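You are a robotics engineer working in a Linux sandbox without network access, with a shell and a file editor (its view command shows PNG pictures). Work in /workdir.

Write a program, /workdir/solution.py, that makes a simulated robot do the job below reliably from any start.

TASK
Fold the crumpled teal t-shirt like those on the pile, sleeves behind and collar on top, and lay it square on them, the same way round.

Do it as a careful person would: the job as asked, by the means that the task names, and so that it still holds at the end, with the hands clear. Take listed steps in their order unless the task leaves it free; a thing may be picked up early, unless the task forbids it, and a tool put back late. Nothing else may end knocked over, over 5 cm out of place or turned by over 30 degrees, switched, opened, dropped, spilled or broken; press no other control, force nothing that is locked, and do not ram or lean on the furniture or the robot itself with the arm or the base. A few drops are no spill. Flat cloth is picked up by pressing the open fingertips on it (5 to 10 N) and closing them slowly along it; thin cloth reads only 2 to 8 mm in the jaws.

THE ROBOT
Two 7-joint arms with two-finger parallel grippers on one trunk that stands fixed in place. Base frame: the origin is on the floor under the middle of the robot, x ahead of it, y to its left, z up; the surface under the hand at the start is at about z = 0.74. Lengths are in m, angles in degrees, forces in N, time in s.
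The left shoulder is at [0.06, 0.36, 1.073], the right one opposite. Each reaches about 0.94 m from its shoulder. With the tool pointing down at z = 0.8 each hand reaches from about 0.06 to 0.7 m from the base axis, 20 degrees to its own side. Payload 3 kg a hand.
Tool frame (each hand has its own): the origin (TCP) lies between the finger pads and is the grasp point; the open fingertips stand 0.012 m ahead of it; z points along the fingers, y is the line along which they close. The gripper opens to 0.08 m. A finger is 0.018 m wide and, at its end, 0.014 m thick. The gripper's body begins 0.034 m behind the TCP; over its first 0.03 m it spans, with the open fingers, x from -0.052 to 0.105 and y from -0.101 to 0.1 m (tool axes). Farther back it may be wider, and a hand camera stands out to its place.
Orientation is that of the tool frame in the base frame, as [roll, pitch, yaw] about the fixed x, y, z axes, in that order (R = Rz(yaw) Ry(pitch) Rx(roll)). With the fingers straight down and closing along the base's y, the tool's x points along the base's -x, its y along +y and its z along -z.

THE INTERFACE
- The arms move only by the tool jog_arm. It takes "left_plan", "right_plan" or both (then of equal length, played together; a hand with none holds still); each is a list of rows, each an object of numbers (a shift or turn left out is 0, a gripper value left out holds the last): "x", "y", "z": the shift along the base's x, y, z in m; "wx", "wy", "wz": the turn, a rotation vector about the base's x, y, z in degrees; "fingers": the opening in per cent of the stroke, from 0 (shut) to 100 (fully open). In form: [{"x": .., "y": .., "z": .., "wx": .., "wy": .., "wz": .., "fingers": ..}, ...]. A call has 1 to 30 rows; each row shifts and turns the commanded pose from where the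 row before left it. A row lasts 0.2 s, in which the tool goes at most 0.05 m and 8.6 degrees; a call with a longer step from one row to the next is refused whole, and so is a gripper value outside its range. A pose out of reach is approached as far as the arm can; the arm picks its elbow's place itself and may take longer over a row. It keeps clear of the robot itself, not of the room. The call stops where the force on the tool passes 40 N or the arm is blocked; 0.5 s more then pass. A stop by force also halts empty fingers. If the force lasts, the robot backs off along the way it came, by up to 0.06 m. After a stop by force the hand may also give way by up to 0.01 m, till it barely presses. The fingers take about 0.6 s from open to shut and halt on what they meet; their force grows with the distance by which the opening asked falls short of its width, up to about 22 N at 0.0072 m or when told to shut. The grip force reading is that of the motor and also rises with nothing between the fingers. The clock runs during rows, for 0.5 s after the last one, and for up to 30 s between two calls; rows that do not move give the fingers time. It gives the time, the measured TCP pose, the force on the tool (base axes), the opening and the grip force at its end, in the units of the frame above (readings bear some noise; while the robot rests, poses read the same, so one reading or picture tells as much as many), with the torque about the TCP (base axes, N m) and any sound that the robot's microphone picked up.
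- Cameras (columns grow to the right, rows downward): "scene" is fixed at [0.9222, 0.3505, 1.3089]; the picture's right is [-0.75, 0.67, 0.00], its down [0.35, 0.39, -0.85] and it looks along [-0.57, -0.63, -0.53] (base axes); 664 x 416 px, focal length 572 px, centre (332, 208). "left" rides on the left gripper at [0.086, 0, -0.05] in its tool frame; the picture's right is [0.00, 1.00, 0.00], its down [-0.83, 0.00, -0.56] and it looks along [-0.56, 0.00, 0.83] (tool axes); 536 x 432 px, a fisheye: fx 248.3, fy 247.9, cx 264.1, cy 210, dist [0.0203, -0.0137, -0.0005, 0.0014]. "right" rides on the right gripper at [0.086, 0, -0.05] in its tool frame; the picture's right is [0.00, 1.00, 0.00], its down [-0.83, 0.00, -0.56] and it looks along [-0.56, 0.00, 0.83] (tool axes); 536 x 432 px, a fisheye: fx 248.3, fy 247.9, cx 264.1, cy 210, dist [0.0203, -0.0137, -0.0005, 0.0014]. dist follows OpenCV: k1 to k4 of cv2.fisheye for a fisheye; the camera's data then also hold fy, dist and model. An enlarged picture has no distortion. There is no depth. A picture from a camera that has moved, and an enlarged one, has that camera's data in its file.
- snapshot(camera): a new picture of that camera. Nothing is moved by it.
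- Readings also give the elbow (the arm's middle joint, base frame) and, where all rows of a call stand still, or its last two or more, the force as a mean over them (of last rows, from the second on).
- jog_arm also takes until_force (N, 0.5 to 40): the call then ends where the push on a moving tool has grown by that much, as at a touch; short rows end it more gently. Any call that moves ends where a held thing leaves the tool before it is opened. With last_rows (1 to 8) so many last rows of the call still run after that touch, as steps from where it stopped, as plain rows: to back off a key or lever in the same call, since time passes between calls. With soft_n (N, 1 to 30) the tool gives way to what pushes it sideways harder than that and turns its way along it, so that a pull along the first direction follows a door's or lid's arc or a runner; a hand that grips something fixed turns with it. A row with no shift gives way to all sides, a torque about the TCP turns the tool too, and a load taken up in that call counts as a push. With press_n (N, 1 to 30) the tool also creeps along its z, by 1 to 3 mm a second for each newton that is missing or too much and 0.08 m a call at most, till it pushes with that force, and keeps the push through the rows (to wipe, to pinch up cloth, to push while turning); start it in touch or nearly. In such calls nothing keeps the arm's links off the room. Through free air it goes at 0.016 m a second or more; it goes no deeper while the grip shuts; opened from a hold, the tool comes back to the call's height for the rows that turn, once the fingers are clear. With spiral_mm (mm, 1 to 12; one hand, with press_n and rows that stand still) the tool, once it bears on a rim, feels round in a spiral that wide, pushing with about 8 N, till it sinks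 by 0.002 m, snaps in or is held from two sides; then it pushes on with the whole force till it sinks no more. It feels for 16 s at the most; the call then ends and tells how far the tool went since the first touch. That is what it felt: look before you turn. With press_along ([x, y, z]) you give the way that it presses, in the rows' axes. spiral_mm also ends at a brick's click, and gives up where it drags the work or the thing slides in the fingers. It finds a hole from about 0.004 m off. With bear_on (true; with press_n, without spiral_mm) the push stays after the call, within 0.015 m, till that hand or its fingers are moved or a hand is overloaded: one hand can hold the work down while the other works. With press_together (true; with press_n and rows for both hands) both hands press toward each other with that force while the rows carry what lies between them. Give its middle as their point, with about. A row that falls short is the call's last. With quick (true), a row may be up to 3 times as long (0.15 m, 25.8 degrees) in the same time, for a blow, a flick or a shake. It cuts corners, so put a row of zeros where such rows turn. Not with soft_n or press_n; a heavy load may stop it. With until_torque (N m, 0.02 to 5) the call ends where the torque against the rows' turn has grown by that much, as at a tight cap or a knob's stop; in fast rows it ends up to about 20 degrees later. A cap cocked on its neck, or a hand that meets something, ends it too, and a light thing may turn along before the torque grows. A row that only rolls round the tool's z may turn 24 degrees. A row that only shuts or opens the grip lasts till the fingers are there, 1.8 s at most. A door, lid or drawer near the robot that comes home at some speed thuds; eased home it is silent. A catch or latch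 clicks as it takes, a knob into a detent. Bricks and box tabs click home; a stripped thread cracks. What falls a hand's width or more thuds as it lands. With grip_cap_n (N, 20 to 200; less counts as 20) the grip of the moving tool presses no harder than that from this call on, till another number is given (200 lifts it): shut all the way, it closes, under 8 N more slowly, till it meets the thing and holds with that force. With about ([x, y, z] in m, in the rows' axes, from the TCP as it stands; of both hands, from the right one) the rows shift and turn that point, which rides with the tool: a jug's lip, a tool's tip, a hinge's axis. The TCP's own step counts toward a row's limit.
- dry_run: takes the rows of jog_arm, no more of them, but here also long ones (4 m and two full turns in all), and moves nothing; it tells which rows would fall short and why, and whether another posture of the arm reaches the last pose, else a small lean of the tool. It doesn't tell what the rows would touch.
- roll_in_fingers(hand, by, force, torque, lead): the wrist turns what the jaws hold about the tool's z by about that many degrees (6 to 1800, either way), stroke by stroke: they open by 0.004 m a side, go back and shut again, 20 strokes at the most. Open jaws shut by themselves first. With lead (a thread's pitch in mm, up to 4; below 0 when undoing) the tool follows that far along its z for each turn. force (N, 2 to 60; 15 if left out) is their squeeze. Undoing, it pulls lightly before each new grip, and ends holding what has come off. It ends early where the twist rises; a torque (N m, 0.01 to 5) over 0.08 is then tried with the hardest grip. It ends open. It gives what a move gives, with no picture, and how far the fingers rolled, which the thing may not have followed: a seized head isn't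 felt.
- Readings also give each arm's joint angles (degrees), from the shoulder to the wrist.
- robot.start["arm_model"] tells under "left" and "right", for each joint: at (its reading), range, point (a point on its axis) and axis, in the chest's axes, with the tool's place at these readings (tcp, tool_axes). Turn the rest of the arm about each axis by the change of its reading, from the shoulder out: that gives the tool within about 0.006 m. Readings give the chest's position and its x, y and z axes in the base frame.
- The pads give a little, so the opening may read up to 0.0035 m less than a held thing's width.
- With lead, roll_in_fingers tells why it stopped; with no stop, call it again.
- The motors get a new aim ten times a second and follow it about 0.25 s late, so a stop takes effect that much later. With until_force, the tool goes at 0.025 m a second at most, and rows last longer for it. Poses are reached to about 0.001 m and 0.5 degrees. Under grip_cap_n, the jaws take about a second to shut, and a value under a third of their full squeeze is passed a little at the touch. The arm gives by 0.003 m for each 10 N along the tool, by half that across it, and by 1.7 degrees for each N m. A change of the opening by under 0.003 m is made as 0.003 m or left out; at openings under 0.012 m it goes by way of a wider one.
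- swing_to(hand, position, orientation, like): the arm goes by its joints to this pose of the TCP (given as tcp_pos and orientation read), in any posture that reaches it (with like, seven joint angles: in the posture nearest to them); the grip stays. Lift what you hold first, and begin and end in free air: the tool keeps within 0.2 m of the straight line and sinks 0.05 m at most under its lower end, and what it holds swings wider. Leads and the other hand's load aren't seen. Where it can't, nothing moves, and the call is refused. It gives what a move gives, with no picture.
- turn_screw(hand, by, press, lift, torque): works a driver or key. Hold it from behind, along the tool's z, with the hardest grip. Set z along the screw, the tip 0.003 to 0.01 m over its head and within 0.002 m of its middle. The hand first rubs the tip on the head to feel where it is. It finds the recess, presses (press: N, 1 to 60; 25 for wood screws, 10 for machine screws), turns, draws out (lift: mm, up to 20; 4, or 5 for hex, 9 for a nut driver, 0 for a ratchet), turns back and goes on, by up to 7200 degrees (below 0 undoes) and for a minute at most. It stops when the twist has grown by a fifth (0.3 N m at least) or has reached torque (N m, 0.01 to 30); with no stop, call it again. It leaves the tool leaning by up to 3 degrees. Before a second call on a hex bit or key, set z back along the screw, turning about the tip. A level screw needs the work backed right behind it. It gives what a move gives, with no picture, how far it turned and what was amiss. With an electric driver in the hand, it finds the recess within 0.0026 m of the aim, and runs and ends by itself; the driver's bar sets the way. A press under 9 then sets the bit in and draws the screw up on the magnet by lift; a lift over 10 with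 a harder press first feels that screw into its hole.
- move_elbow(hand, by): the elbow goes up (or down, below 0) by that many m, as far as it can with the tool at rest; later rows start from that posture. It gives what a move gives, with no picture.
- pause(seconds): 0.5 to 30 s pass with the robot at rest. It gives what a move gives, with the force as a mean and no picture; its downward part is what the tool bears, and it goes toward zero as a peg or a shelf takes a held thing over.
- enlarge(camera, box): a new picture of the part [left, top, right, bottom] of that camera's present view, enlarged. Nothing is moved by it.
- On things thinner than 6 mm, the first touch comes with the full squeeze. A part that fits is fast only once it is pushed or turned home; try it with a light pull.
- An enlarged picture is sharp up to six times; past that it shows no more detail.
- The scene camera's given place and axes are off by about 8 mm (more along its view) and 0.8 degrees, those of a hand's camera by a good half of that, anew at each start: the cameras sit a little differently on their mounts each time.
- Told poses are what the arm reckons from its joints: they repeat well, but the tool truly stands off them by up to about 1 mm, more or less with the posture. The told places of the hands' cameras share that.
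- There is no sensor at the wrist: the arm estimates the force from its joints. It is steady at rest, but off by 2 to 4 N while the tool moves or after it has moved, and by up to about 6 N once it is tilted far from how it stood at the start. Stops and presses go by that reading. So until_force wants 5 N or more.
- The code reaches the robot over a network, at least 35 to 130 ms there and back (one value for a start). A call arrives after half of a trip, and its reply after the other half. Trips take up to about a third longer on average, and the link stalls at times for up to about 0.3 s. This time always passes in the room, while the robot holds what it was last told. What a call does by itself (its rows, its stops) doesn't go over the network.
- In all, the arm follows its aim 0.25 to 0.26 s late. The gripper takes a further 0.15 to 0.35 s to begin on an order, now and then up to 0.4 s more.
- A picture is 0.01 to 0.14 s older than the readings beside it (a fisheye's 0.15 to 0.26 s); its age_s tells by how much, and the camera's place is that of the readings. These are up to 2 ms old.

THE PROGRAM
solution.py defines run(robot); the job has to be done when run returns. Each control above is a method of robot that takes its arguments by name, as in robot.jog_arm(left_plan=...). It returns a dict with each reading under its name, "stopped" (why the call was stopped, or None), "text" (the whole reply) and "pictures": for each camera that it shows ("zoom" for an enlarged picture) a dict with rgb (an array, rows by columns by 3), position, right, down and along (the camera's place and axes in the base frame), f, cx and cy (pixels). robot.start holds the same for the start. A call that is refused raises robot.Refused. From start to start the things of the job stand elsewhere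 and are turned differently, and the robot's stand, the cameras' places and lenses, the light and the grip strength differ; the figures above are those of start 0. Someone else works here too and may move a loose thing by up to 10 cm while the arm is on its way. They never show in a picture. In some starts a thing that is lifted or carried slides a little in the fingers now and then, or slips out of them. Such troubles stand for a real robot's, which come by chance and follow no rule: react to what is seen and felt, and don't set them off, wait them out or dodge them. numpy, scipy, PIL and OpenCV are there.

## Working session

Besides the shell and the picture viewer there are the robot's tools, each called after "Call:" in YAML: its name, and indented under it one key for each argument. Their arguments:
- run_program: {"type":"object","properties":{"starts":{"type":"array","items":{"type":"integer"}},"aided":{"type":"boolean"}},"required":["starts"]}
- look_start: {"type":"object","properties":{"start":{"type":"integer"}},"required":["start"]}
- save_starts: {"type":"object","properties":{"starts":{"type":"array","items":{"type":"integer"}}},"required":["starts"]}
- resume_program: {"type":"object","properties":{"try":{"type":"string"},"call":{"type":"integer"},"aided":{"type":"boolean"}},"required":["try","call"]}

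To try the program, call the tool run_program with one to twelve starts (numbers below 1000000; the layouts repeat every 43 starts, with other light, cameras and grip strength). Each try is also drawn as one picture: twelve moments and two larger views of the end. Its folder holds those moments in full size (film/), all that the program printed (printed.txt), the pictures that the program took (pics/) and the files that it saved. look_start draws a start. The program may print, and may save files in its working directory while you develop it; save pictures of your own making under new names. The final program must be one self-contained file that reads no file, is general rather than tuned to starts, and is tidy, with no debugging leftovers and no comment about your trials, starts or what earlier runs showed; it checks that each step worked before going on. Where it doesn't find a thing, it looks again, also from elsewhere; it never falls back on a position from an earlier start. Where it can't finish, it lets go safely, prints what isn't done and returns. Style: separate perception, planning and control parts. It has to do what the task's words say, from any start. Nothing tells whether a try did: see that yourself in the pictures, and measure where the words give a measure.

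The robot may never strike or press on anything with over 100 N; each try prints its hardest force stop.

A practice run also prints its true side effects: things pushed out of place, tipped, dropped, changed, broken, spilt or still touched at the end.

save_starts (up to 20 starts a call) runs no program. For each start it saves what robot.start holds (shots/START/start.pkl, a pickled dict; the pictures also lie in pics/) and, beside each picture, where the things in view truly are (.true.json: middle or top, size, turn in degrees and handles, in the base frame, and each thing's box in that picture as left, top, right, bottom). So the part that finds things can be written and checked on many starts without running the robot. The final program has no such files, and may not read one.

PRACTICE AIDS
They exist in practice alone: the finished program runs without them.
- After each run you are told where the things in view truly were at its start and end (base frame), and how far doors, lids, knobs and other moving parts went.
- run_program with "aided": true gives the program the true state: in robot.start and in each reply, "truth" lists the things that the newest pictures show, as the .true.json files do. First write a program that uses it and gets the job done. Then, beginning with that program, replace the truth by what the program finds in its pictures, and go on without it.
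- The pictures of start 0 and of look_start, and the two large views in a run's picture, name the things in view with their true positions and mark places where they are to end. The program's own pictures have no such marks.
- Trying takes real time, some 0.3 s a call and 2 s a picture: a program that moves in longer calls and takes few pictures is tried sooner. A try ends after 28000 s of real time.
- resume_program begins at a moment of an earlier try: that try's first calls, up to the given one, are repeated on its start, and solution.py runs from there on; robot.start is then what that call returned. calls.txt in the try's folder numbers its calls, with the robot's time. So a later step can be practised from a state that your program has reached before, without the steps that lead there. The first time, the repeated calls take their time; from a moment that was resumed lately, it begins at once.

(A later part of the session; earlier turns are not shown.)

```bash
cd /workdir; cat p/e_job.py p/z_dbg.py
```

```text
# ------------------------------------------------------------------- the job

VIEWPOINTS = ((0.58, -0.4), (0.58, -0.1), (0.58, 0.15), (0.45, -0.6))
LYING_Z = TABLE_Z + 0.01  # the height of a spread shirt's outline
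PILE_Z = TABLE_Z + 0.045  # about that of the pile's top
TRIES = 5


def outline_z(top):
    """The height at which the outline of a pile is seen from above."""
    return TABLE_Z + 0.6 * (top - TABLE_Z)


def survey(arms):
    """Finds the pile, its height and the table's edge, and calibrates the camera on the pile's print."""
    for point in VIEWPOINTS:
        pile = find_folded(arms.look(point, 0.5), PILE_Z, point, 0.45)
        top = TABLE_Z if pile is None else arms.feel(pile.middle, PILE_Z + 0.06)
        if top < TABLE_Z + 0.01:
            continue
        pictures, pixels = [], []
        for aside, height, yaw in ((0, 0.45, 175), (0.2, 0.42, 175), (0.2, 0.42, 0), (0, 0.42, 0)):
            picture = arms.look(pile.middle + [0, aside], height, yaw)
            seen = find_folded(picture, top, pile.middle, 0.06)
            if seen is not None:
                pictures.append(picture)
                pixels.append(project(picture, np.array([*seen.print_middle, top])))
        if len(pictures) < 3:
            continue
        error, misfit = calibrate(pictures, pixels, pile.print_middle, top)
        pictures = [remounted(picture, error) for picture in pictures]
        pile = find_folded(pictures[0], outline_z(top), pile.middle, 0.06)
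        if pile is None or misfit > 2:
            continue
        frame, size = pile.box()
        edges = [front_edge(picture, frame.at(u, -size[0] / 2 - 0.04)) for picture in pictures[:2] for u in (0, 0.15, 0.3)]
        edges = [edge for edge in edges if edge is not None]
        note('cal', len(pictures), error * 1000, top, misfit, 'pile', frame.origin, frame.yaw, pile.shape(), 'edges', np.array(edges))  #DBG
        if edges:
            arms.mount_error = error
            return Site(pile, top, float(np.median(edges)))
    raise Trouble("the pile was not found")


def off_pile(picture, site):
    """The teal things in a picture that are not the pile."""
    return find_cloths(picture, LYING_Z, footprint(picture, LYING_Z, site.pile, site.size + 0.02, site.top))


def see_shirt(arms, site):
    """The shirt, seen from about straight above it."""
    points = [site.shirt, *VIEWPOINTS]
    for _ in range(len(points) + 2):
        point = points.pop(0)
        picture = arms.look(point)
        if site.home is None:
            pile = find_folded(picture, outline_z(site.top), site.pile.origin, 0.13)
            if pile is not None and distance(pile.box()[0].origin, site.pile.origin) > 0.03:
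                site.pile = pile.box()[0]
        found = off_pile(picture, site)
        if found:
            site.shirt = found[0].middle
            if distance(site.shirt, point) < 0.1:
                return found[0]
            points.insert(0, site.shirt)
        if not points:
            break
    raise Trouble("the shirt was not found")


def see_pile(arms, site, hidden=None):
    """The pile with whatever lies on it, or None if that does not look like folded shirts."""
    z = site.top + 0.015 if site.loaded else outline_z(site.top)
    for aside in (0, 0.08):
        pile = find_folded(arms.look(site.pile.origin + [0, aside]), z, site.pile.origin, 0.16, hidden)
        if pile is not None and np.abs(pile.box()[1] - site.size).max() < 0.04:
            return pile
    return None


def trail_out(arms, site, grip):
    """Hangs the shirt from one hand and lays it out lengthwise: its far end is then a corner."""
    arms.pinch([grip], 0.034)
    lift, lay = trailing_paths(site, grip)
    arms.follow(lift)
    arms.travel(grip.hand, lay[0][grip.hand])
    arms.follow(lay[1:])
    arms.open([grip.hand], 0.022)
    arms.rise([grip.hand], TOUCH_Z + 0.11)
    site.shirt = np.array([site.near_x + 0.1, site.clear_y + 0.28])


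def lay_out(arms, site, grips, y, drop, sense, end_x, shake=True):
    """Hangs the shirt between the hands and lays it down again."""
    if not can_take(grips):
        raise Trouble("the hands cannot take these corners")
    lift, lay = laying_paths(site, grips, y, drop, sense, end_x)
    arms.pinch(grips, 0.028)
    arms.follow(lift)
    for axis in "zx" if shake else "":
        arms.shake(axis)
    arms.follow(lay[:1])
    arms.follow(lay[1:])
    arms.open(HANDS, 0.022)
    arms.rise(HANDS, TOUCH_Z + 0.11)
    site.shirt = np.array([end_x - sense * drop / 2, y])


def lay_by_hem(arms, site, grips):
    lay_out(arms, site, grips, 0, SHIRT_LENGTH, -1, site.hem_x + 0.01)


def spread(arms, site):
    """Gets the shirt flat and face up with its collar away from the robot; returns it and its frame."""
    state, hem_tries = "heap", 0
    for _ in range(16):
        cloth = see_shirt(arms, site)
        hem = find_hem(cloth)
        frame = flat_frame(cloth, hem) if hem and cloth.printed else None
        if frame and site.suits(frame):
            return cloth, frame
        y = min(site.clear_y + 0.325, 0)
        note('spread', state, 'hem', hem and np.array(hem), 'printed', cloth.printed, 'area', cloth.area)  #DBG
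        try:
            if hem:
                face_down = not cloth.printed and cloth.area > 0.9 * SHIRT_LENGTH * SHIRT_WIDTH
                corners = hem[::-1] if face_down else hem
                grips = pair_grips(cloth, corners, 135)
                if can_take(grips) and hem_tries < 3:
                    state, hem_tries = "heap", hem_tries + 1
                    lay_by_hem(arms, site, grips)
                else:
                    state, hem_tries = "long", 0
                    trail_out(arms, site, hanging_grip(cloth, corners[0]))
            elif state == "heap":
                state, hem_tries = "long", 0
                trail_out(arms, site, hanging_grip(cloth))
            elif state == "long":
                state = "triangle"
                grips = pair_grips(cloth, (cloth.farthest([0, 1]), cloth.farthest([0, -1])), 90)
                lay_out(arms, site, grips, y, 0.27, -1, site.near_x + 0.04, shake=False)
            else:
                state = "heap"
                corners, is_hem = apex_pair(cloth)
                if is_hem:
                    lay_by_hem(arms, site, pair_grips(cloth, corners, 135))
                else:
                    lay_out(arms, site, pair_grips(cloth, corners, 90), y, 0.32, 1, site.near_x + 0.34)
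        except Trouble as trouble:
            print(f"Spreading the shirt again: {trouble}.")
            note('trouble', trouble)  #DBG
            state = "heap"
            arms.let_go()
    raise Trouble("the shirt would not lie flat")


def handle(arms, plan, opening, swivel=0):
    """Pinches, carries, lets go and brushes off the cloth."""
    grips, carry, leave = plan
    arms.pinch(grips, opening, swivel=swivel)
    arms.follow(carry, step=0.025)
    arms.open(HANDS, 0.017)
    arms.follow(leave)


def fold_sides(arms, site, cloth, frame):
    """Folds both sides under, sleeves and all; returns the strip that is left."""
    half = site.size[1] / 2
    for far in ("right", "left"):
        handle(arms, side_fold(site, cloth, frame, far, (half + 0.006, half - 0.005)), 0.03, swivel=35)
        before, cloth = cloth, see_shirt(arms, site)
        frame = Frame(frame.at(frame.local(cloth.print_middle)[0] - frame.local(before.print_middle)[0], 0), frame.yaw)
        sides = np.array([cloth.span(frame, v=v) for v in np.linspace(0.04, 0.36, 5)])
        note('  own', [frame.local(np.array(c[:2])).round(3).tolist() for c in (truth(arms) or {}).get('own_corners', [])])  #DBG
        note('sides', sides.T)  #DBG
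        if not cloth.printed or np.abs(np.abs(sides[:, int(far == "left")]) - half).max() > 0.03:
            raise Trouble(f"the {far} side did not fold under")
    frame = strip_frame(cloth)
    sides = np.array([cloth.span(frame, v=v) for v in np.linspace(0.02, 0.36, 8)])
    note('strip', sides.T, frame.local(cloth.print_middle))  #DBG
    if np.abs(np.abs(sides) - half + 0.002).max() > 0.018 or abs(frame.local(cloth.print_middle)[0] - site.print_place[0]) > 0.015:
        raise Trouble("the sides are not straight and even")
    return cloth


def push_pile(arms, site, towards, by):
    """One push; it ends early if the fingers meet anything firm."""
    at = pushing(site, towards)
    arms.park("left")
    arms.travel("right", at(-0.02, 0.14)["right"])
    arms.follow([at(-0.02, 0.06)], opening=FULLY_OPEN)
    arms.follow([at(-0.02)], until_force=12)
    if not arms.state["stopped"]:
        arms.follow([at(by / 2), at(by)], until_force=15)
    off = arms.pose("right") - at(0)["right"]
    done = off[:2] @ towards
    note('  push', by, done, arms.state['stopped'], arms.state['right_wrist_force'])  #DBG
    site.pile = Frame(site.pile.origin + max(done, 0) * towards, site.pile.yaw)
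    arms.follow([at(done - 0.02, off[2] + 0.005), at(done - 0.02, 0.14)])


def slide_pile(arms, site, goal, axes, hidden=None):
    """Pushes the pile to a goal, along one axis after the other."""
    for axis in axes:
        towards = np.eye(2)[axis] * np.sign((goal - site.pile.origin)[axis])
        for _ in range(8):
            by = (goal - site.pile.origin) @ towards
            if by < 0.015:
                break
            push_pile(arms, site, towards, by)
            seen = see_pile(arms, site, hidden)
            if seen is not None:
                site.pile = Frame(seen.box()[0].origin - site.overhang, seen.box()[0].yaw)
            note('pushed', towards, by, site.pile.origin, site.pile.yaw, seen is not None)  #DBG
    if distance(site.pile.origin, goal) > 0.035:
        raise Trouble("the pile did not slide where it should")


def fetch_pile(arms, site, strip):
    """Slides the pile to where both hands reach it."""
    pile = see_pile(arms, site)
    if pile is None:
        raise Trouble("the pile was not found again")
    site.home = site.pile = pile.box()[0]
    slide_pile(arms, site, beside(site, strip), (1, 0), morph(strip.mask, cv2.MORPH_DILATE, 0.006))


def return_pile(arms, site):
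    if site.home is not None:
        slide_pile(arms, site, site.home.origin, (0, 1))
        site.home = None


def stack(arms, site):
    """Lays the strip, doubled, on the pile and pats it down; returns the stack if it is neat."""
    strip = see_shirt(arms, site)
    plan = stacking(site, strip, strip_frame(strip))
    site.loaded = True
    handle(arms, plan, 0.07)
    pats = patting_path(site)
    arms.park("left")
    arms.travel("right", pats[0]["right"])
    arms.follow(pats[1:], step=0.025, opening=0.065)
    top = see_pile(arms, site)
    if top is None:
        raise Trouble("the shirt does not lie folded on the pile")
    site.overhang = top.box()[0].origin - site.pile.origin
    tell_truth(site, top)  #DBG
    if np.any(np.abs(site.pile.local(top.rim)).max(0) > site.size[::-1] / 2 + 0.02):
        raise Trouble("the shirt sticks out over the pile")
    if np.abs(site.pile.local(top.print_middle) - site.print_place).max() > 0.018:
        raise Trouble("the shirt does not lie square on the pile")
    return top


def clear_pile(arms, site):
    """Takes a shirt that went badly onto the pile off it again."""
    for _ in range(3 if site.loaded else 0):
        fallen = off_pile(arms.look(site.pile.origin + [0, 0.1]), site)
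        if fallen and distance(fallen[0].points, site.pile.origin).min() > 0.17:
            site.loaded, site.overhang, site.shirt = False, np.zeros(2), fallen[0].middle
            return
        grip, floor, path = clearing(site, fallen[0] if fallen else None)
        arms.pinch([grip], 0.034, floor)
        arms.follow(path)
        arms.let_go()
    if site.loaded:
        raise Trouble("the shirt did not come off the pile")


def fold_and_stack(arms, site):
    """One go at the whole job, from however things lie."""
    clear_pile(arms, site)
    return_pile(arms, site)
    cloth, frame = spread(arms, site)
    fetch_pile(arms, site, fold_sides(arms, site, cloth, frame))
    neat = stack(arms, site)
    return_pile(arms, site)
    top = see_pile(arms, site)
    if top: tell_truth(site, top)  #DBG
    if top is None or np.abs(top.shape() - neat.shape()).max() > 0.012:
        raise Trouble("the shirt shifted while the pile was slid back")


def run(robot):
    arms, site = Arms(robot), None
    for _ in range(TRIES):
        try:
            site = site or survey(arms)
            fold_and_stack(arms, site)
            print("The shirt lies folded on the pile.")
            return
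        except (Trouble, robot.Refused) as trouble:
            note('TROUBLE', trouble)  #DBG
            print(f"This go failed: {trouble}.")
        finally:
            arms.let_go()
    print("Not done: the shirt does not lie neatly folded on the pile.")
    try:
        if site:
            return_pile(arms, site)
    except (Trouble, robot.Refused) as trouble:
        print(f"Not done either: the pile is not back in its place ({trouble}).")
    arms.let_go()
T0 = time.time(); COUNT = [0]  #DBG
def log(arms, options):  #DBG
    l = arms.state  #DBG
    open('log.txt', 'a').write(f"t={l['time']} wall={time.time()-T0:.0f} {options} stop={l['stopped']} " + ' '.join(f"{h[0]}:{arms.pose(h).round(3).tolist()} w={l[h+'_grip_width']} g={l[h+'_finger_force']} E={np.round(l[h+'_elbow'],2).tolist()} q3={l[h+'_joint angles'][2]}" for h in HANDS) + ' ' + ' | '.join(x for x in l['text'].split('\n') if not x.startswith(('time', 'left_', 'right_', 'chest', 'left joints', 'right joints')))[:300] + '\n')  #DBG
def keep(name, reply, cam):  #DBG
    COUNT[0] += name is None; LAST.update(reply)  #DBG
    pickle.dump(dict(reply['pictures'][cam], truth=reply.get('truth')), open(f'{name or COUNT[0]}.pkl', 'wb'))  #DBG
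def side_shot(arms, name):  #DBG
    keep(name, arms.robot.snapshot(camera='scene'), 'scene')  #DBG
def truth(arms):  #DBG
    for t in LAST.get('truth') or []:  #DBG
        if t['name'] == 'teal t-shirt': return t  #DBG
def mark(*marks):  #DBG
    name = f'{COUNT[0]}.marks'  #DBG
    old = pickle.load(open(name, 'rb')) if name in MARKED else []  #DBG
    MARKED.add(name); pickle.dump(old + [np.array(m) for m in marks], open(name, 'wb'))  #DBG
def tell_truth(site, top):  #DBG
    u, v = site.pile.local(top.rim).T  #DBG
    T = [t for t in LAST.get('truth') or [] if 'shirt' in t['name']]  #DBG
    if len(T) > 1 and 'corners' in T[0]: F = Frame(T[1]['centre'][:2], T[1]['yaw'] + 90); note('  truth', F.local(np.array(T[0]['corners'])[:, :2]), 'own', F.local(np.array(T[0]['own_corners'])[:, :2]), 'neck', F.local(np.array(T[0]['neck'][:2])), T[0]['top_z'], 'est', F.local(site.pile.origin))  #DBG
    note('stacked', np.array([u.min(), u.max(), v.min(), v.max()]), site.pile.local(top.print_middle) - site.print_place, top.area / top.box()[1].prod())  #DBG
MARKED = set(); LAST = {}  #DBG
def note(*a):  #DBG
    open('notes.txt', 'a').write(f'[{COUNT[0]}] ' + ' '.join(str(np.round(x, 3).tolist() if isinstance(x, (np.ndarray, float)) else x) for x in a) + '\n')  #DBG

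_run = run  #DBG
def run(robot):  #DBG
    try: (globals().get('main') or _run)(robot)  #DBG
    except Exception as e:  #DBG
        import traceback; note(traceback.format_exc()); print(repr(e)[:100])  #DBG
```

```bash
cd /workdir; cat exp_h.py; cat v.sh; cat tools/r.sh; cat tools/m.py; cat tools/fin.py; ls runs | tail -20; ls tools
```

```text
def own(arms, frame): note('  own', [frame.local(np.array(c[:2])).round(3).tolist() for c in (truth(arms) or {}).get('own_corners', [])], (truth(arms) or {}).get('top_z'))
def start(robot):
    arms = Arms(robot); arms.mount_error = np.array([4.804, 0.979, 0.188, 0.099, -1.741, 1.51]) / 1000
    site = Site(Frame([0.599, -0.396], 1.1), np.array([0.225, 0.187]), 0.786, 0.365)
    site.shirt = np.array([0.68, 0])
    return arms, site
def zoom(arms, name, point, half=0.2):
    pic = arms.robot.start['pictures'].get('scene') if 'pictures' in arms.robot.start else None
    d = np.array(point) - [0.9222, 0.3505, 1.3089]
    x, y, z = d @ [-0.75, 0.67, 0], d @ [0.35, 0.39, -0.85], d @ [-0.57, -0.63, -0.53]
    c = np.array([332 + 572 * x / z, 208 + 572 * y / z]); r = 572 * half / z
    box = [max(c[0] - r, 0), max(c[1] - r, 0), min(c[0] + r, 663), min(c[1] + r, 415)]
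    keep(name, arms.robot.enlarge(camera='scene', box=[int(b) for b in box]), 'zoom')
def side_view(arms, site, name):
    pose = np.array([*site.pile.at(0.16, -0.04), 0.9, -90, 0, -20.0])
    arms.park('left'); arms.travel('right', pose); pose[2] = 0.80; arms.follow([{'right': pose}], opening=0.08)
    keep(name, arms.robot.snapshot(camera='right'), 'right')
    arms.rise(['right'], 0.92)
def view_from(arms, name, point, head, dist=0.16, z=0.785, hand='right'):
    d = direction(head)
    yaw = max((head - 360, head, head + 360), key=lambda y: yaw_margin(hand, point - dist * d, y))
    pose = np.array([*(point - dist * d), 0.9, yaw, *(20 * d)])
    arms.park(OTHER[hand]); arms.travel(hand, pose); pose[2] = z; arms.follow([{hand: pose}], opening=0.08)
    keep(name, arms.robot.snapshot(camera=hand), hand)
    arms.rise([hand], 0.92)
def press(arms, point, floor, force=10, opening=0.0, yaw=0):
    arms.follow([{'right': reach_for('right', [*point, floor + 0.07], yaw)}], opening=opening)
    arms.follow([{'right': reach_for('right', [*point, floor + 0.02], yaw)}])
    arms.follow([{'right': reach_for('right', [*point, floor - 0.005], yaw)}], until_force=force)
    z = arms.pose('right')[2]
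    arms.follow([{'right': reach_for('right', [*point, floor + 0.07], yaw)}])
    return z
sh build.sh $1; shift
for kv in "$@"; do sed -i "s/\b${kv%%=*}\b/${kv#*=}/g" solution.py; done
for r in runs/$1*; do echo "== ${r##*start} $(grep -c 'spread' $r/notes.txt) spreads; grips $(grep pinch $r/notes.txt | tail -1 | grep -o '\], 0\.[0-9]*)' | tr -d '],)\n')"; grep "${2:-strip\|stacked\|truth\|TROUBLE\|trouble\|Error\|push .*stopped\|felt}" $r/notes.txt | sed 's/, /,/g; s/\b0\.\([0-9]\)/.\1/g; s/own.*neck/neck/' | cut -c1-${3:-170}; done
import sys,pickle,glob,cv2,numpy as np,os
sys.path.insert(0,'tools')
from geo import *
# m.py run[:s1,s2] size name... : montage; names with a leading @ are drawn as top views round the shirt; rows = starts
run,_,only=sys.argv[1].partition(':')
runs=sorted(glob.glob(f'runs/{int(run):03d}_*'),key=lambda r:int(r.split('start')[1]))
if only: runs=[r for r in runs if r.split('start')[1] in only.split(',')]
S=int(sys.argv[2]);ims=[];HALF=float(os.environ.get('HALF',0.3))
def teal(v):
    r,g,b=v.astype(float).transpose(2,0,1); return (g-r>0.22*g+2)&(b-r>0.15*b)&(b<1.35*g)
for r in runs:
    for n in sys.argv[3:]:
        fs=sorted(glob.glob(f'{r}/{n.lstrip("@^")}.pkl'),key=os.path.getmtime) or [None]
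        for f in fs:
            im=np.zeros((S,S,3),np.uint8)
            if f:
                pic=pickle.load(open(f,'rb'))
                if n[0] in '@^':
                    z=0.745 if n[0]=='@' else 0.795
                    t=[t for t in (pic.get('truth') or []) if t['name']=='teal t-shirt']
                    c=pic.get('centre') if pic.get('centre') is not None else np.round(t[0]['centre'],2) if t else np.round(pic['position'],2)
                    x1,y1=c[0]+HALF,c[1]+HALF; res=2*HALF/S
                    a=top(pic,z,x1-2*HALF,x1,y1-2*HALF,y1,res)[:S,:S,::-1]
                    im[:a.shape[0],:a.shape[1]]=np.clip(a*(225/max(np.percentile(a.max(2),90),60)),0,255)
                    px=lambda p:(int((y1-p[1])/res),int((x1-p[0])/res))
                    if t and not os.environ.get('NOT'):
                        for k,p in enumerate(t[0]['own_corners']+[t[0]['neck']]):
                            q=px(p); cv2.circle(im,q,2,(0,0,255),1); cv2.putText(im,['H0','H1','S1','S0','N'][k],(q[0]+4,q[1]),0,0.35,(0,0,255),1)
                    mk=f[:-4]+'.marks'
                    if os.path.exists(mk):
                        for m in pickle.load(open(mk,'rb')):
                            m=np.array(m,float).reshape(-1,2)
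                            if len(m)==1: cv2.drawMarker(im,px(m[0]),(0,255,255),cv2.MARKER_CROSS,8)
                            else: cv2.polylines(im,[np.array([px(q) for q in m])],len(m)>2,(255,0,255),1)
                else:
                    a=pic['rgb'][:,:,::-1]; k=S/max(a.shape[:2]); a=cv2.resize(a,None,fx=k,fy=k,interpolation=cv2.INTER_AREA)[:S,:S]
                    im[:a.shape[0],:a.shape[1]]=np.clip(a*1.3,0,255)
            cv2.putText(im,r.split('start')[1]+' '+(os.path.basename(f)[:-4] if f else ''),(4,14),0,0.5,(255,0,0),1); ims.append(im)
n=int(os.environ.get('COLS',min(len(ims),1980//S)))
while len(ims)%n: ims.append(ims[0]*0)
cv2.imwrite('view/a.png',np.vstack([np.hstack(ims[i:i+n]) for i in range(0,len(ims),n)]))
import sys,glob,os,pickle,cv2,numpy as np
sys.path.insert(0,'tools')
from geo import *
# fin.py run[:starts] size back... : top views of the k-th last numbered pictures
run,_,only=sys.argv[1].partition(':')
runs=sorted(glob.glob(f'runs/{int(run):03d}_*'),key=lambda r:int(r.split('start')[1]))
if only: runs=[r for r in runs if r.split('start')[1] in only.split(',')]
S=int(sys.argv[2]);H=float(os.environ.get('HALF',0.17));ims=[]
for b in sys.argv[3:] or ['1']:
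  for r in runs:
    ks=sorted(int(os.path.basename(f)[:-4]) for f in glob.glob(r+'/[0-9]*.pkl'))
    k=ks[-int(b)]; pic=pickle.load(open(f'{r}/{k}.pkl','rb')); c=pic['centre']
    a=top(pic,0.795,c[0]-H,c[0]+H,c[1]-H,c[1]+H,2*H/S)[:S,:S,::-1]; im=np.zeros((S,S,3),np.uint8)
    im[:a.shape[0],:a.shape[1]]=np.clip(a*(235/max(np.percentile(a.max(2),90),60)),0,255)
    cv2.putText(im,r.split('start')[1]+f' {k}',(4,14),0,0.5,(255,0,0),1); ims.append(im)
n=int(os.environ.get('COLS',min(len(runs),1980//S)))
while len(ims)%n: ims.append(ims[0]*0)
cv2.imwrite('view/a.png',np.vstack([np.hstack(ims[i:i+n]) for i in range(0,len(ims),n)]))
054_start5
055_start5
056_start5
057_start1
057_start10
057_start16
057_start19
057_start22
057_start23
057_start27
057_start34
058_start22
059_start12
059_start13
059_start25
059_start3
059_start44
059_start45
059_start65
059_start8
an.py
both.sh
crop.py
el.py
fin.py
geo.py
m.py
mont.py
ms.py
n.sh
pt.py
r.sh
show.py
side.py
tv.py
```

```bash
cd /workdir; for s in 3 45 65 44 12; do echo == $s; grep "spread\|rouble\|ROUBLE" runs/059_start$s/notes.txt | sed 's/, /,/g; s/\b0\.\([0-9]\)/.\1/g' | cut -c1-140; done
```

```text
== 3
[6] spread heap hem None printed False area .03
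[7] spread long hem None printed False area .065
[8] spread triangle hem None printed False area .08
[9] spread heap hem [[.458,.11],[.46,-.2]] printed False area .095
[16] TROUBLE the shirt sticks out over the pile
[20] spread heap hem None printed True area .033
[21] spread long hem None printed True area .057
[22] spread triangle hem None printed True area .083
[23] spread heap hem None printed False area .108
[24] spread long hem None printed False area .061
[25] spread triangle hem None printed False area .079
[26] spread heap hem [[.464,.11],[.472,-.162]] printed True area .088
[27] spread heap hem None printed True area .121
[28] spread long hem None printed False area .07
[29] spread triangle hem None printed False area .074
[29] trouble the fingers caught no cloth
[30] spread heap hem None printed False area .075
[31] spread long hem None printed False area .065
[32] spread triangle hem [[.758,-.194],[.756,.126]] printed False area .097
[33] spread long hem None printed False area .054
[34] spread triangle hem None printed False area .092
[35] spread heap hem [[.466,.108],[.466,-.206]] printed False area .115
[35] TROUBLE the shirt would not lie flat
[36] spread heap hem [[.458,.144],[.446,-.146]] printed False area .135
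[37] spread long hem None printed False area .07
[38] spread triangle hem None printed False area .082
[39] spread heap hem [[.456,.11],[.474,-.202]] printed True area .097
[40] spread heap hem None printed True area .132
[41] spread long hem None printed False area .063
[42] spread triangle hem None printed False area .078
[43] spread heap hem [[.488,.158],[.46,-.14]] printed True area .086
[44] spread heap hem None printed True area .112
[45] spread long hem None printed False area .056
[46] spread triangle hem [[.714,-.188],[.744,.1]] printed False area .087
[47] spread long hem None printed False area .056
[48] spread triangle hem None printed True area .085
[49] spread heap hem [[.464,.104],[.466,-.208]] printed True area .12
[49] trouble stopped in row 3 (left hand): the held thing left the tool; the commanded pose is now the measured one
[50] spread heap hem [[.444,.08],[.454,-.22]] printed True area .122
== 45
[6] spread heap hem None printed False area .03
[7] spread long hem None printed False area .049
[8] spread triangle hem None printed False area .077
[9] spread heap hem [[.45,.15],[.45,-.16]] printed True area .092
[16] TROUBLE the shirt sticks out over the pile
[21] spread heap hem None printed True area .027
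[22] spread long hem None printed False area .039
[23] spread triangle hem None printed False area .071
[24] spread heap hem None printed False area .101
[25] spread long hem None printed False area .046
[26] spread triangle hem None printed False area .078
[27] spread heap hem None printed False area .099
[28] spread long hem None printed False area .052
[29] spread triangle hem None printed True area .09
[30] spread heap hem [[.476,.15],[.482,-.158]] printed True area .11
[36] TROUBLE stopped in row 1 (left hand): the arm was blocked (arm near the other arm); the commanded pose is now the measured one
[37] TROUBLE the fingers caught no cloth
[41] spread heap hem None printed False area .027
[42] spread long hem None printed False area .055
[43] spread triangle hem None printed False area .074
[44] spread heap hem [[.46,.138],[.422,-.126]] printed True area .092
[45] spread heap hem None printed True area .111
[46] spread long hem None printed False area .063
[47] spread triangle hem None printed False area .081
[48] spread heap hem None printed True area .081
[49] spread long hem None printed False area .057
[50] spread triangle hem None printed False area .051
[51] spread heap hem None printed True area .09
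[52] spread long hem None printed True area .061
[53] spread triangle hem None printed False area .076
[54] spread heap hem None printed False area .076
[55] spread long hem None printed False area .058
[56] spread triangle hem None printed False area .083
[56] TROUBLE the shirt would not lie flat
[57] spread heap hem [[.474,.158],[.478,-.152]] printed False area .099
[58] spread heap hem [[.466,.156],[.44,-.136]] printed False area .133
[59] spread long hem None printed False area .05
[60] spread triangle hem None printed False area .078
[61] spread heap hem None printed False area .092
[62] spread long hem None printed False area .063
[63] spread triangle hem None printed False area .083
[64] spread heap hem [[.486,.174],[.468,-.134]] printed True area .11
[65] spread heap hem None printed True area .129
[66] spread long hem None printed True area .05
[67] spread triangle hem [[.752,-.118],[.756,.194]] printed False area .091
[68] spread long hem None printed False area .054
[69] spread triangle hem None printed True area .087
[70] spread heap hem [[.462,.142],[.47,-.168]] printed True area .117
[71] spread heap hem None printed True area .128
[72] spread long hem None printed True area .06
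[72] trouble the fingers caught no cloth
[72] TROUBLE the shirt would not lie flat
== 65
[6] spread heap hem None printed False area .031
[7] spread long hem None printed False area .059
[8] spread triangle hem None printed False area .082
[9] spread heap hem [[.46,.142],[.478,-.174]] printed False area .099
[9] trouble stopped in row 17 (left hand): the held thing left the tool; the commanded pose is now the measured one
[10] spread heap hem [[.51,.15],[.48,-.156]] printed True area .135
[11] spread heap hem None printed True area .135
[12] spread long hem None printed False area .063
[13] spread triangle hem None printed False area .079
[14] spread heap hem None printed True area .104
[15] spread long hem None printed False area .075
[16] spread triangle hem None printed False area .079
[17] spread heap hem None printed False area .089
[18] spread long hem None printed False area .048
[19] spread triangle hem None printed False area .086
[20] spread heap hem [[.44,.148],[.462,-.158]] printed True area .101
[20] trouble stopped in row 6 (left hand): the held thing left the tool; the commanded pose is now the measured one
[22] spread heap hem None printed False area .058
[22] TROUBLE the shirt would not lie flat
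[23] spread heap hem None printed True area .051
[24] spread long hem None printed False area .044
[25] spread triangle hem [[.74,-.106],[.728,.212]] printed False area .092
[26] spread long hem None printed False area .06
[27] spread triangle hem None printed False area .099
[28] spread heap hem [[.462,.156],[.462,-.156]] printed False area .112
[28] trouble stopped in row 2 (right hand): the held thing left the tool; the commanded pose is now the measured one
[29] spread heap hem [[.456,.162],[.45,-.142]] printed False area .114
[30] spread heap hem [[.472,.16],[.444,-.132]] printed False area .132
[31] spread long hem None printed False area .057
[31] trouble the fingers caught no cloth
[32] spread heap hem None printed False area .057
[33] spread long hem None printed False area .059
[34] spread triangle hem None printed False area .088
[35] spread heap hem None printed True area .123
[36] spread long hem None printed False area .04
[37] spread triangle hem [[.748,-.12],[.764,.192]] printed False area .094
[38] spread long hem None printed False area .056
[38] TROUBLE the shirt would not lie flat
[39] spread heap hem None printed True area .091
[40] spread long hem None printed True area .062
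[41] spread triangle hem None printed False area .08
[42] spread heap hem [[.476,.17],[.456,-.142]] printed False area .106
[42] trouble stopped in row 2 (right hand): the held thing left the tool; the commanded pose is now the measured one
[43] spread heap hem [[.472,.176],[.452,-.126]] printed False area .107
[44] spread heap hem [[.438,.136],[.458,-.148]] printed False area .132
[45] spread long hem None printed False area .05
[46] spread triangle hem None printed False area .069
[47] spread heap hem None printed False area .061
[48] spread long hem None printed False area .039
[49] spread triangle hem None printed False area .054
[50] spread heap hem [[.52,-.24],[.8,-.158]] printed False area .112
[50] trouble the left arm fell short
[51] spread heap hem [[.52,-.24],[.8,-.158]] printed False area .112
[51] trouble the left arm fell short
[52] spread heap hem [[.52,-.24],[.8,-.158]] printed False area .112
[52] trouble the left arm fell short
[53] spread heap hem [[.52,-.24],[.8,-.158]] printed False area .112
[54] spread long hem None printed False area .078
[54] TROUBLE the shirt would not lie flat
[55] spread heap hem None printed False area .099
[56] spread long hem None printed False area .063
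[57] spread triangle hem None printed False area .084
[58] spread heap hem [[.478,.178],[.462,-.136]] printed True area .111
== 44
[6] spread heap hem None printed False area .032
[7] spread long hem None printed False area .054
[8] spread triangle hem None printed False area .085
[9] spread heap hem [[.458,.116],[.468,-.198]] printed True area .106
== 12
[6] spread heap hem None printed False area .031
[7] spread long hem None printed False area .055
[8] spread triangle hem None printed False area .084
[9] spread heap hem [[.456,.142],[.47,-.166]] printed True area .099
[17] TROUBLE the shirt sticks out over the pile
[21] spread heap hem None printed True area .027
[22] spread long hem None printed True area .053
[23] spread triangle hem None printed False area .064
[25] spread heap hem None printed False area .066
[26] spread long hem None printed False area .045
[27] spread triangle hem None printed True area .055
[28] spread heap hem None printed False area .068
[29] spread long hem None printed False area .066
[30] spread triangle hem None printed False area .087
[31] spread heap hem [[.474,.154],[.482,-.158]] printed False area .104
[32] spread heap hem [[.456,.154],[.458,-.15]] printed False area .135
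[33] spread long hem None printed False area .059
[34] spread triangle hem None printed False area .077
[36] spread heap hem None printed False area .072
[37] spread long hem None printed False area .059
[38] spread triangle hem None printed False area .08
[38] TROUBLE the shirt would not lie flat
[39] spread heap hem None printed False area .063
[40] spread long hem None printed False area .086
[41] spread triangle hem None printed False area .099
[42] spread heap hem [[.464,.142],[.474,-.168]] printed False area .116
[43] spread heap hem [[.472,.154],[.448,-.144]] printed False area .135
[44] spread long hem None printed False area .055
[45] spread triangle hem None printed False area .077
[46] spread heap hem None printed False area .097
[47] spread long hem None printed False area .066
[48] spread triangle hem None printed False area .086
[49] spread heap hem [[.472,.178],[.46,-.134]] printed True area .116
```

```bash
cd /workdir; COLS=8 python3 tools/m.py 59:65 240 @8 @9 @13 @14 @16 @17 @19 @20 @25 @27 @28 @34 @35 @37 @41 @42 @46 @47 @49 @50 @57 @58 @11 @30
```

```text
(no output)
```

View /workdir/view/a.png

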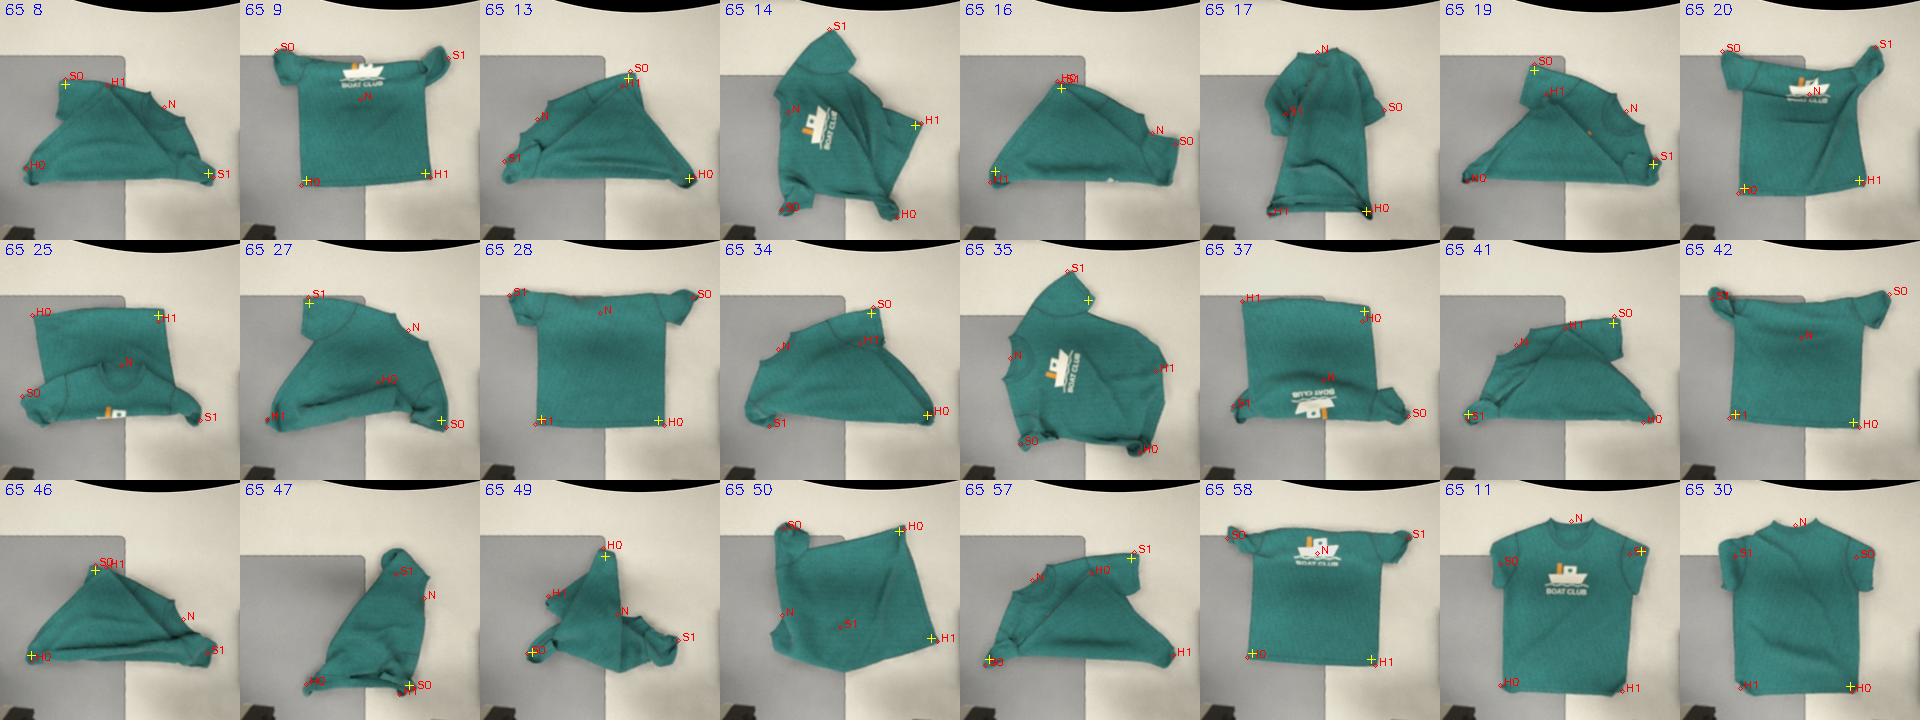

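```bash
cd /workdir; sh tools/r.sh 057 "strip\|truth\|cal " 200; sh tools/r.sh 059 "strip\|felt" 200; diff p_old3/c_plan.py p/c_plan.py | head -60; grep -n "half +\|half -" p_old3/e_job.py
```

```text
== 1 4 spreads; grips  0.0076 0.0083
[5] cal 4 [.835,3.266,.743,-9.499,-6.014,-7.323] [.462,-.495,.774] .361 pile [.498,-.496] 1.364 [.221,.182] edges [.267,.267,.261,.269,.267,.267]
[15] strip [[-.086,-.09,-.089,-.088,-.091,-.092,-.093],[.108,.087,.09,.089,.086,.089,.092]] [.002,.285]
[16]   truth [[.095,-.14],[-.085,-.128],[-.097,.059],[.096,.062]] neck [.012,.078] .816 est [.001,-.003]
== 10 4 spreads; grips  0.0053 0.0065
[5] cal 4 [1.346,1.686,.344,-7.22,-3.666,-10.649] [.512,-.596,.784] .436 pile [.547,-.597] 1.79 [.225,.186] edges [.311,.311,.307,.311,.311,.309]
[15] strip [[-.09,-.092,-.09,-.088,-.09,-.09,-.086],[.096,.092,.088,.086,.088,.09,.092]] [.005,.284]
[16]   truth [[.085,-.103],[-.083,-.099],[-.102,.083],[.103,.087]] neck [.007,.112] .819 est [-.001,-.005]
[18]   truth [[-.083,-.099],[-.102,.086],[.104,.087],[.087,-.102]] neck [.011,.115] .819 est [.001,-.003]
== 16 4 spreads; grips  0.0076 0.0078
[5] cal 4 [.89,2.508,.59,-.982,-9.86,5.102] [.611,-.394,.78] .141 pile [.648,-.394] .0 [.222,.186] edges [.415,.415,.415,.415,.417,.415]
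[15] strip [[-.096,-.096,-.092,-.089,-.089,-.097,-.103],[.096,.094,.091,.093,.093,.097,.103]] [.009,.279]
[16]   truth [[.097,-.114],[-.096,-.119],[-.114,.061],[.104,.071]] neck [-.001,.084] .817 est [.001,-.003]
[18]   truth [[-.096,-.119],[-.114,.062],[.105,.071],[.097,-.113]] neck [-.001,.086] .816 est [-.002,-.015]
== 19 4 spreads; grips  0.0065 0.0044
[5] cal 4 [2.941,.382,.178,-4.947,1.376,-11.915] [.613,-.595,.777] .46 pile [.647,-.596] 1.193 [.221,.184] edges [.415,.415,.411,.417,.415,.413]
[15] strip [[-.084,-.083,-.087,-.088,-.089,-.092,-.1],[.086,.085,.087,.092,.093,.096,.096]] [.012,.28]
[16]   truth [[.091,-.105],[-.081,-.108],[-.1,.081],[.108,.085]] neck [.025,.107] .818 est [.0,-.002]
[18]   truth [[-.079,-.11],[-.103,.079],[.105,.087],[.094,-.103]] neck [.021,.109] .818 est [-.0,-.003]
== 22 4 spreads; grips  0.0078 0.0067
[5] cal 4 [3.304,-.387,-.169,5.493,-9.63,1.194] [.462,-.395,.772] .236 pile [.498,-.395] .0 [.218,.18] edges [.269,.267,.267,.269,.269,.269]
[15] strip [[-.087,-.083,-.087,-.089,-.088,-.09,-.086],[.087,.087,.085,.083,.08,.086,.088]] [-.0,.277]
[16]   truth [[.087,-.143],[-.082,-.129],[-.079,.069],[.106,.056]] neck [.012,.075] .817 est [.001,-.002]
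== 23 4 spreads; grips  0.0079 0.0076
[5] cal 4 [2.679,-.887,-.198,1.518,.787,1.862] [.661,-.394,.784] .046 pile [.698,-.395] 1.169 [.223,.186] edges [.465,.465,.465,.465,.467,.465]
[16] strip [[-.091,-.095,-.097,-.097,-.097,-.095,-.093],[.097,.097,.097,.093,.093,.095,.101]] [.002,.289]
[17]   truth [[.097,-.126],[-.091,-.123],[-.097,.08],[.098,.078]] neck [-.002,.091] .815 est [-.0,-.002]
[23]   truth [[-.085,-.127],[-.099,.078],[.096,.081],[.101,-.121]] neck [-.004,.093] .815 est [-.001,-.016]
== 27 4 spreads; grips  0.0072 0.0072
[5] cal 4 [-.978,.041,-.175,-4.249,-12.967,-4.068] [.412,-.544,.786] .44 pile [.446,-.545] 1.169 [.223,.185] edges [.211,.209,.205,.213,.211,.207]
[15] strip [[-.095,-.092,-.092,-.091,-.091,-.092,-.092],[.095,.092,.092,.089,.087,.09,.096]] [-.001,.291]
[16]   truth [[.093,-.126],[-.088,-.125],[-.094,.084],[.1,.07]] neck [.004,.087] .82 est [.001,-.005]
[18]   truth [[.097,-.122],[-.085,-.127],[-.097,.081],[.097,.075]] neck [.001,.089] .819 est [.001,-.019]
== 34 4 spreads; grips  0.0073 0.0072
[5] cal 4 [2.184,1.098,.034,-6.74,-6.854,-5.924] [.663,-.545,.775] .427 pile [.698,-.547] 2.386 [.222,.182] edges [.467,.465,.461,.469,.467,.465]
[16] strip [[-.1,-.09,-.088,-.086,-.087,-.087,-.085],[.091,.09,.088,.088,.086,.085,.095]] [.003,.282]
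[17]   truth [[.088,-.12],[-.085,-.126],[-.093,.084],[.09,.086]] neck [-.005,.091] .813 est [.001,-.002]
[20]   truth [[-.089,-.123],[-.093,.087],[.091,.084],[.084,-.122]] neck [-.003,.093] .813 est [.001,-.013]
== 12 31 spreads; grips  0.0066 0.007
[1] felt .775 [.1,1.4,4.4]
[12] strip [[-.091,-.092,-.09,-.093,-.092,-.089,-.09,-.086],[.093,.093,.092,.089,.088,.087,.087,.09]] [.005,.284]
[52] strip [[-.091,-.091,-.087,-.083,-.081,-.083,-.085,-.085],[.093,.089,.089,.089,.087,.085,.085,.089]] [.002,.281]
== 13 11 spreads; grips  0.0065 0.0079
[1] felt .777 [-.9,.4,.6]
[12] strip [[-.095,-.095,-.09,-.086,-.086,-.083,-.082,-.083],[.111,.1,.091,.086,.085,.082,.083,.086]] [.0,.279]
[22] strip [[-.087,-.079,-.083,-.082,-.082,-.082,-.083,-.083],[.103,.085,.08,.078,.078,.077,.079,.084]] [.001,.271]
== 25 4 spreads; grips  0.0041 0.0076
[1] felt .78 [.3,.1,.8]
[12] strip [[-.09,-.091,-.091,-.09,-.088,-.089,-.09,-.088],[.096,.093,.091,.088,.086,.085,.086,.09]] [.003,.285]
== 3 35 spreads; grips  0.0068 0.0064
[1] felt .776 [2.6,.3,5.3]
[12] strip [[-.089,-.088,-.088,-.087,-.085,-.084,-.085,-.083],[.095,.088,.088,.085,.085,.084,.085,.087]] [.006,.28]
[53] strip [[-.083,-.084,-.084,-.085,-.085,-.084,-.083,-.083],[.099,.088,.082,.083,.081,.082,.085,.087]] [-.001,.278]
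== 44 4 spreads; grips  0.0067 0.0067
[1] felt .778 [.1,.3,1.6]
[12] strip [[-.094,-.093,-.092,-.092,-.087,-.088,-.089,-.087],[.094,.093,.092,.091,.089,.088,.087,.086]] [.001,.283]
== 45 46 spreads; grips  0.0
[1] felt .775 [-3.1,.7,4.8]
[12] strip [[-.091,-.092,-.088,-.085,-.083,-.082,-.083,-.083],[.093,.09,.09,.089,.087,.084,.083,.085]] [.003,.285]
[33] strip [[-.085,-.086,-.087,-.087,-.086,-.087,-.086,-.085],[.087,.086,.086,.085,.084,.083,.082,.086]] [-.001,.279]
== 65 52 spreads; grips  0.0065 0.0067
[1] felt .78 [-2.8,-.2,3.1]
[61] strip [[-.085,-.085,-.085,-.083,-.085,-.086,-.088,-.088],[.089,.087,.085,.085,.085,.084,.088,.088]] [-.002,.282]
== 8 4 spreads; grips  0.0083 0.0076
[1] felt .779 [1.6,.2,.5]
[12] strip [[-.089,-.089,-.086,-.086,-.086,-.085,-.081,-.083],[.099,.087,.085,.084,.084,.081,.083,.083]] [.001,.283]
99,100c99,102
<     def __init__(self, pile, size, top, edge):
<         self.pile, self.size, self.top = pile, size, top
---
>     def __init__(self, pile, top, edge):
>         self.pile, self.size = pile.box()
>         self.print_place = self.pile.local(pile.print_middle)
>         self.top, self.edge = top, edge
103c105
<         self.edge = edge
---
>         self.overhang = np.zeros(2)  # how far the shirt on the pile shifts the middle of its outline
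105,107c107,109
<         self.hem_x = max(edge - 0.005, min(pile.origin[0] - 0.055, 0.45))
<         self.clear_y = pile.origin[1] + size[1] / 2 + 0.04
<         self.shirt = np.array([pile.origin[0], self.clear_y + 0.15])  # where to look for it
---
>         self.hem_x = max(edge - 0.005, min(self.pile.origin[0] - 0.055, 0.45))
>         self.clear_y = self.pile.origin[1] + self.size[1] / 2 + 0.04
>         self.shirt = np.array([self.pile.origin[0], self.clear_y + 0.15])  # where to look for it
227c229
<     half = max(np.ptp(edges) / 2 - 0.036, 0.049)  # so far in that the jaws also hold the flaps beneath
---
>     half = max(np.ptp(edges) / 2 - 0.031, 0.049)  # so far in that the jaws also hold the flaps beneath
240c242
<     end = 0.036 - length / 2
---
>     end = 0.038 - length / 2
259,260c261,262
< def pushing_paths(site, towards, by, loaded):
<     """The hand that can push the pile farthest; its paths down beside the pile, forward and away; how far it gets.
---
> def pushing(site, towards):
>     """The right hand's pose for pushing the pile, as a function of how far it has pushed and how high it is.
262,263c264,265
<     Under a loaded pile the fingers lean, so that the hand stays clear of the shirt on top."""
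<     lean, gap, low = (30, 0.013, TOUCH_Z + 0.004) if loaded else (0, 0.009, TOUCH_Z + 0.004)
---
>     At a loaded pile the fingers lean, so that the hand stays clear of the shirt on top."""
>     lean, gap = (30, 0.013) if site.loaded else (0, 0.009)
265c267
<     yaw = wrap(heading(towards) + 180)
---
>     yaw = max(heading(towards) + np.array([-180, 180]), key=lambda yaw: yaw_margin("right", touch, yaw))
267,284c269,284
<     def at(hand, ahead, z):
<         turns = max((yaw - 360, yaw, yaw + 360), key=lambda y: yaw_margin(hand, touch, y))
<         return reach_for(hand, [*(touch + ahead * towards), z], turns, lean * towards, level=True)
< 
<     def range_of(hand):
<         for ahead in np.arange(-0.02, by + 0.01, 0.01):
<             pose = at(hand, ahead, low)
<             extra = pose[4:] - lean * towards
<             if overreach(hand, pose) or np.linalg.norm(extra) > (3 if loaded else 15) or extra @ towards > 8:
<                 return ahead - 0.01
<         return by
< 
<     hand = max(("right", "left"), key=range_of)
<     by = range_of(hand)
<     if by <= 0:
161:        handle(arms, side_fold(site, cloth, frame, far, (half + 0.005, half + 0.001)), 0.03, swivel=35)
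```

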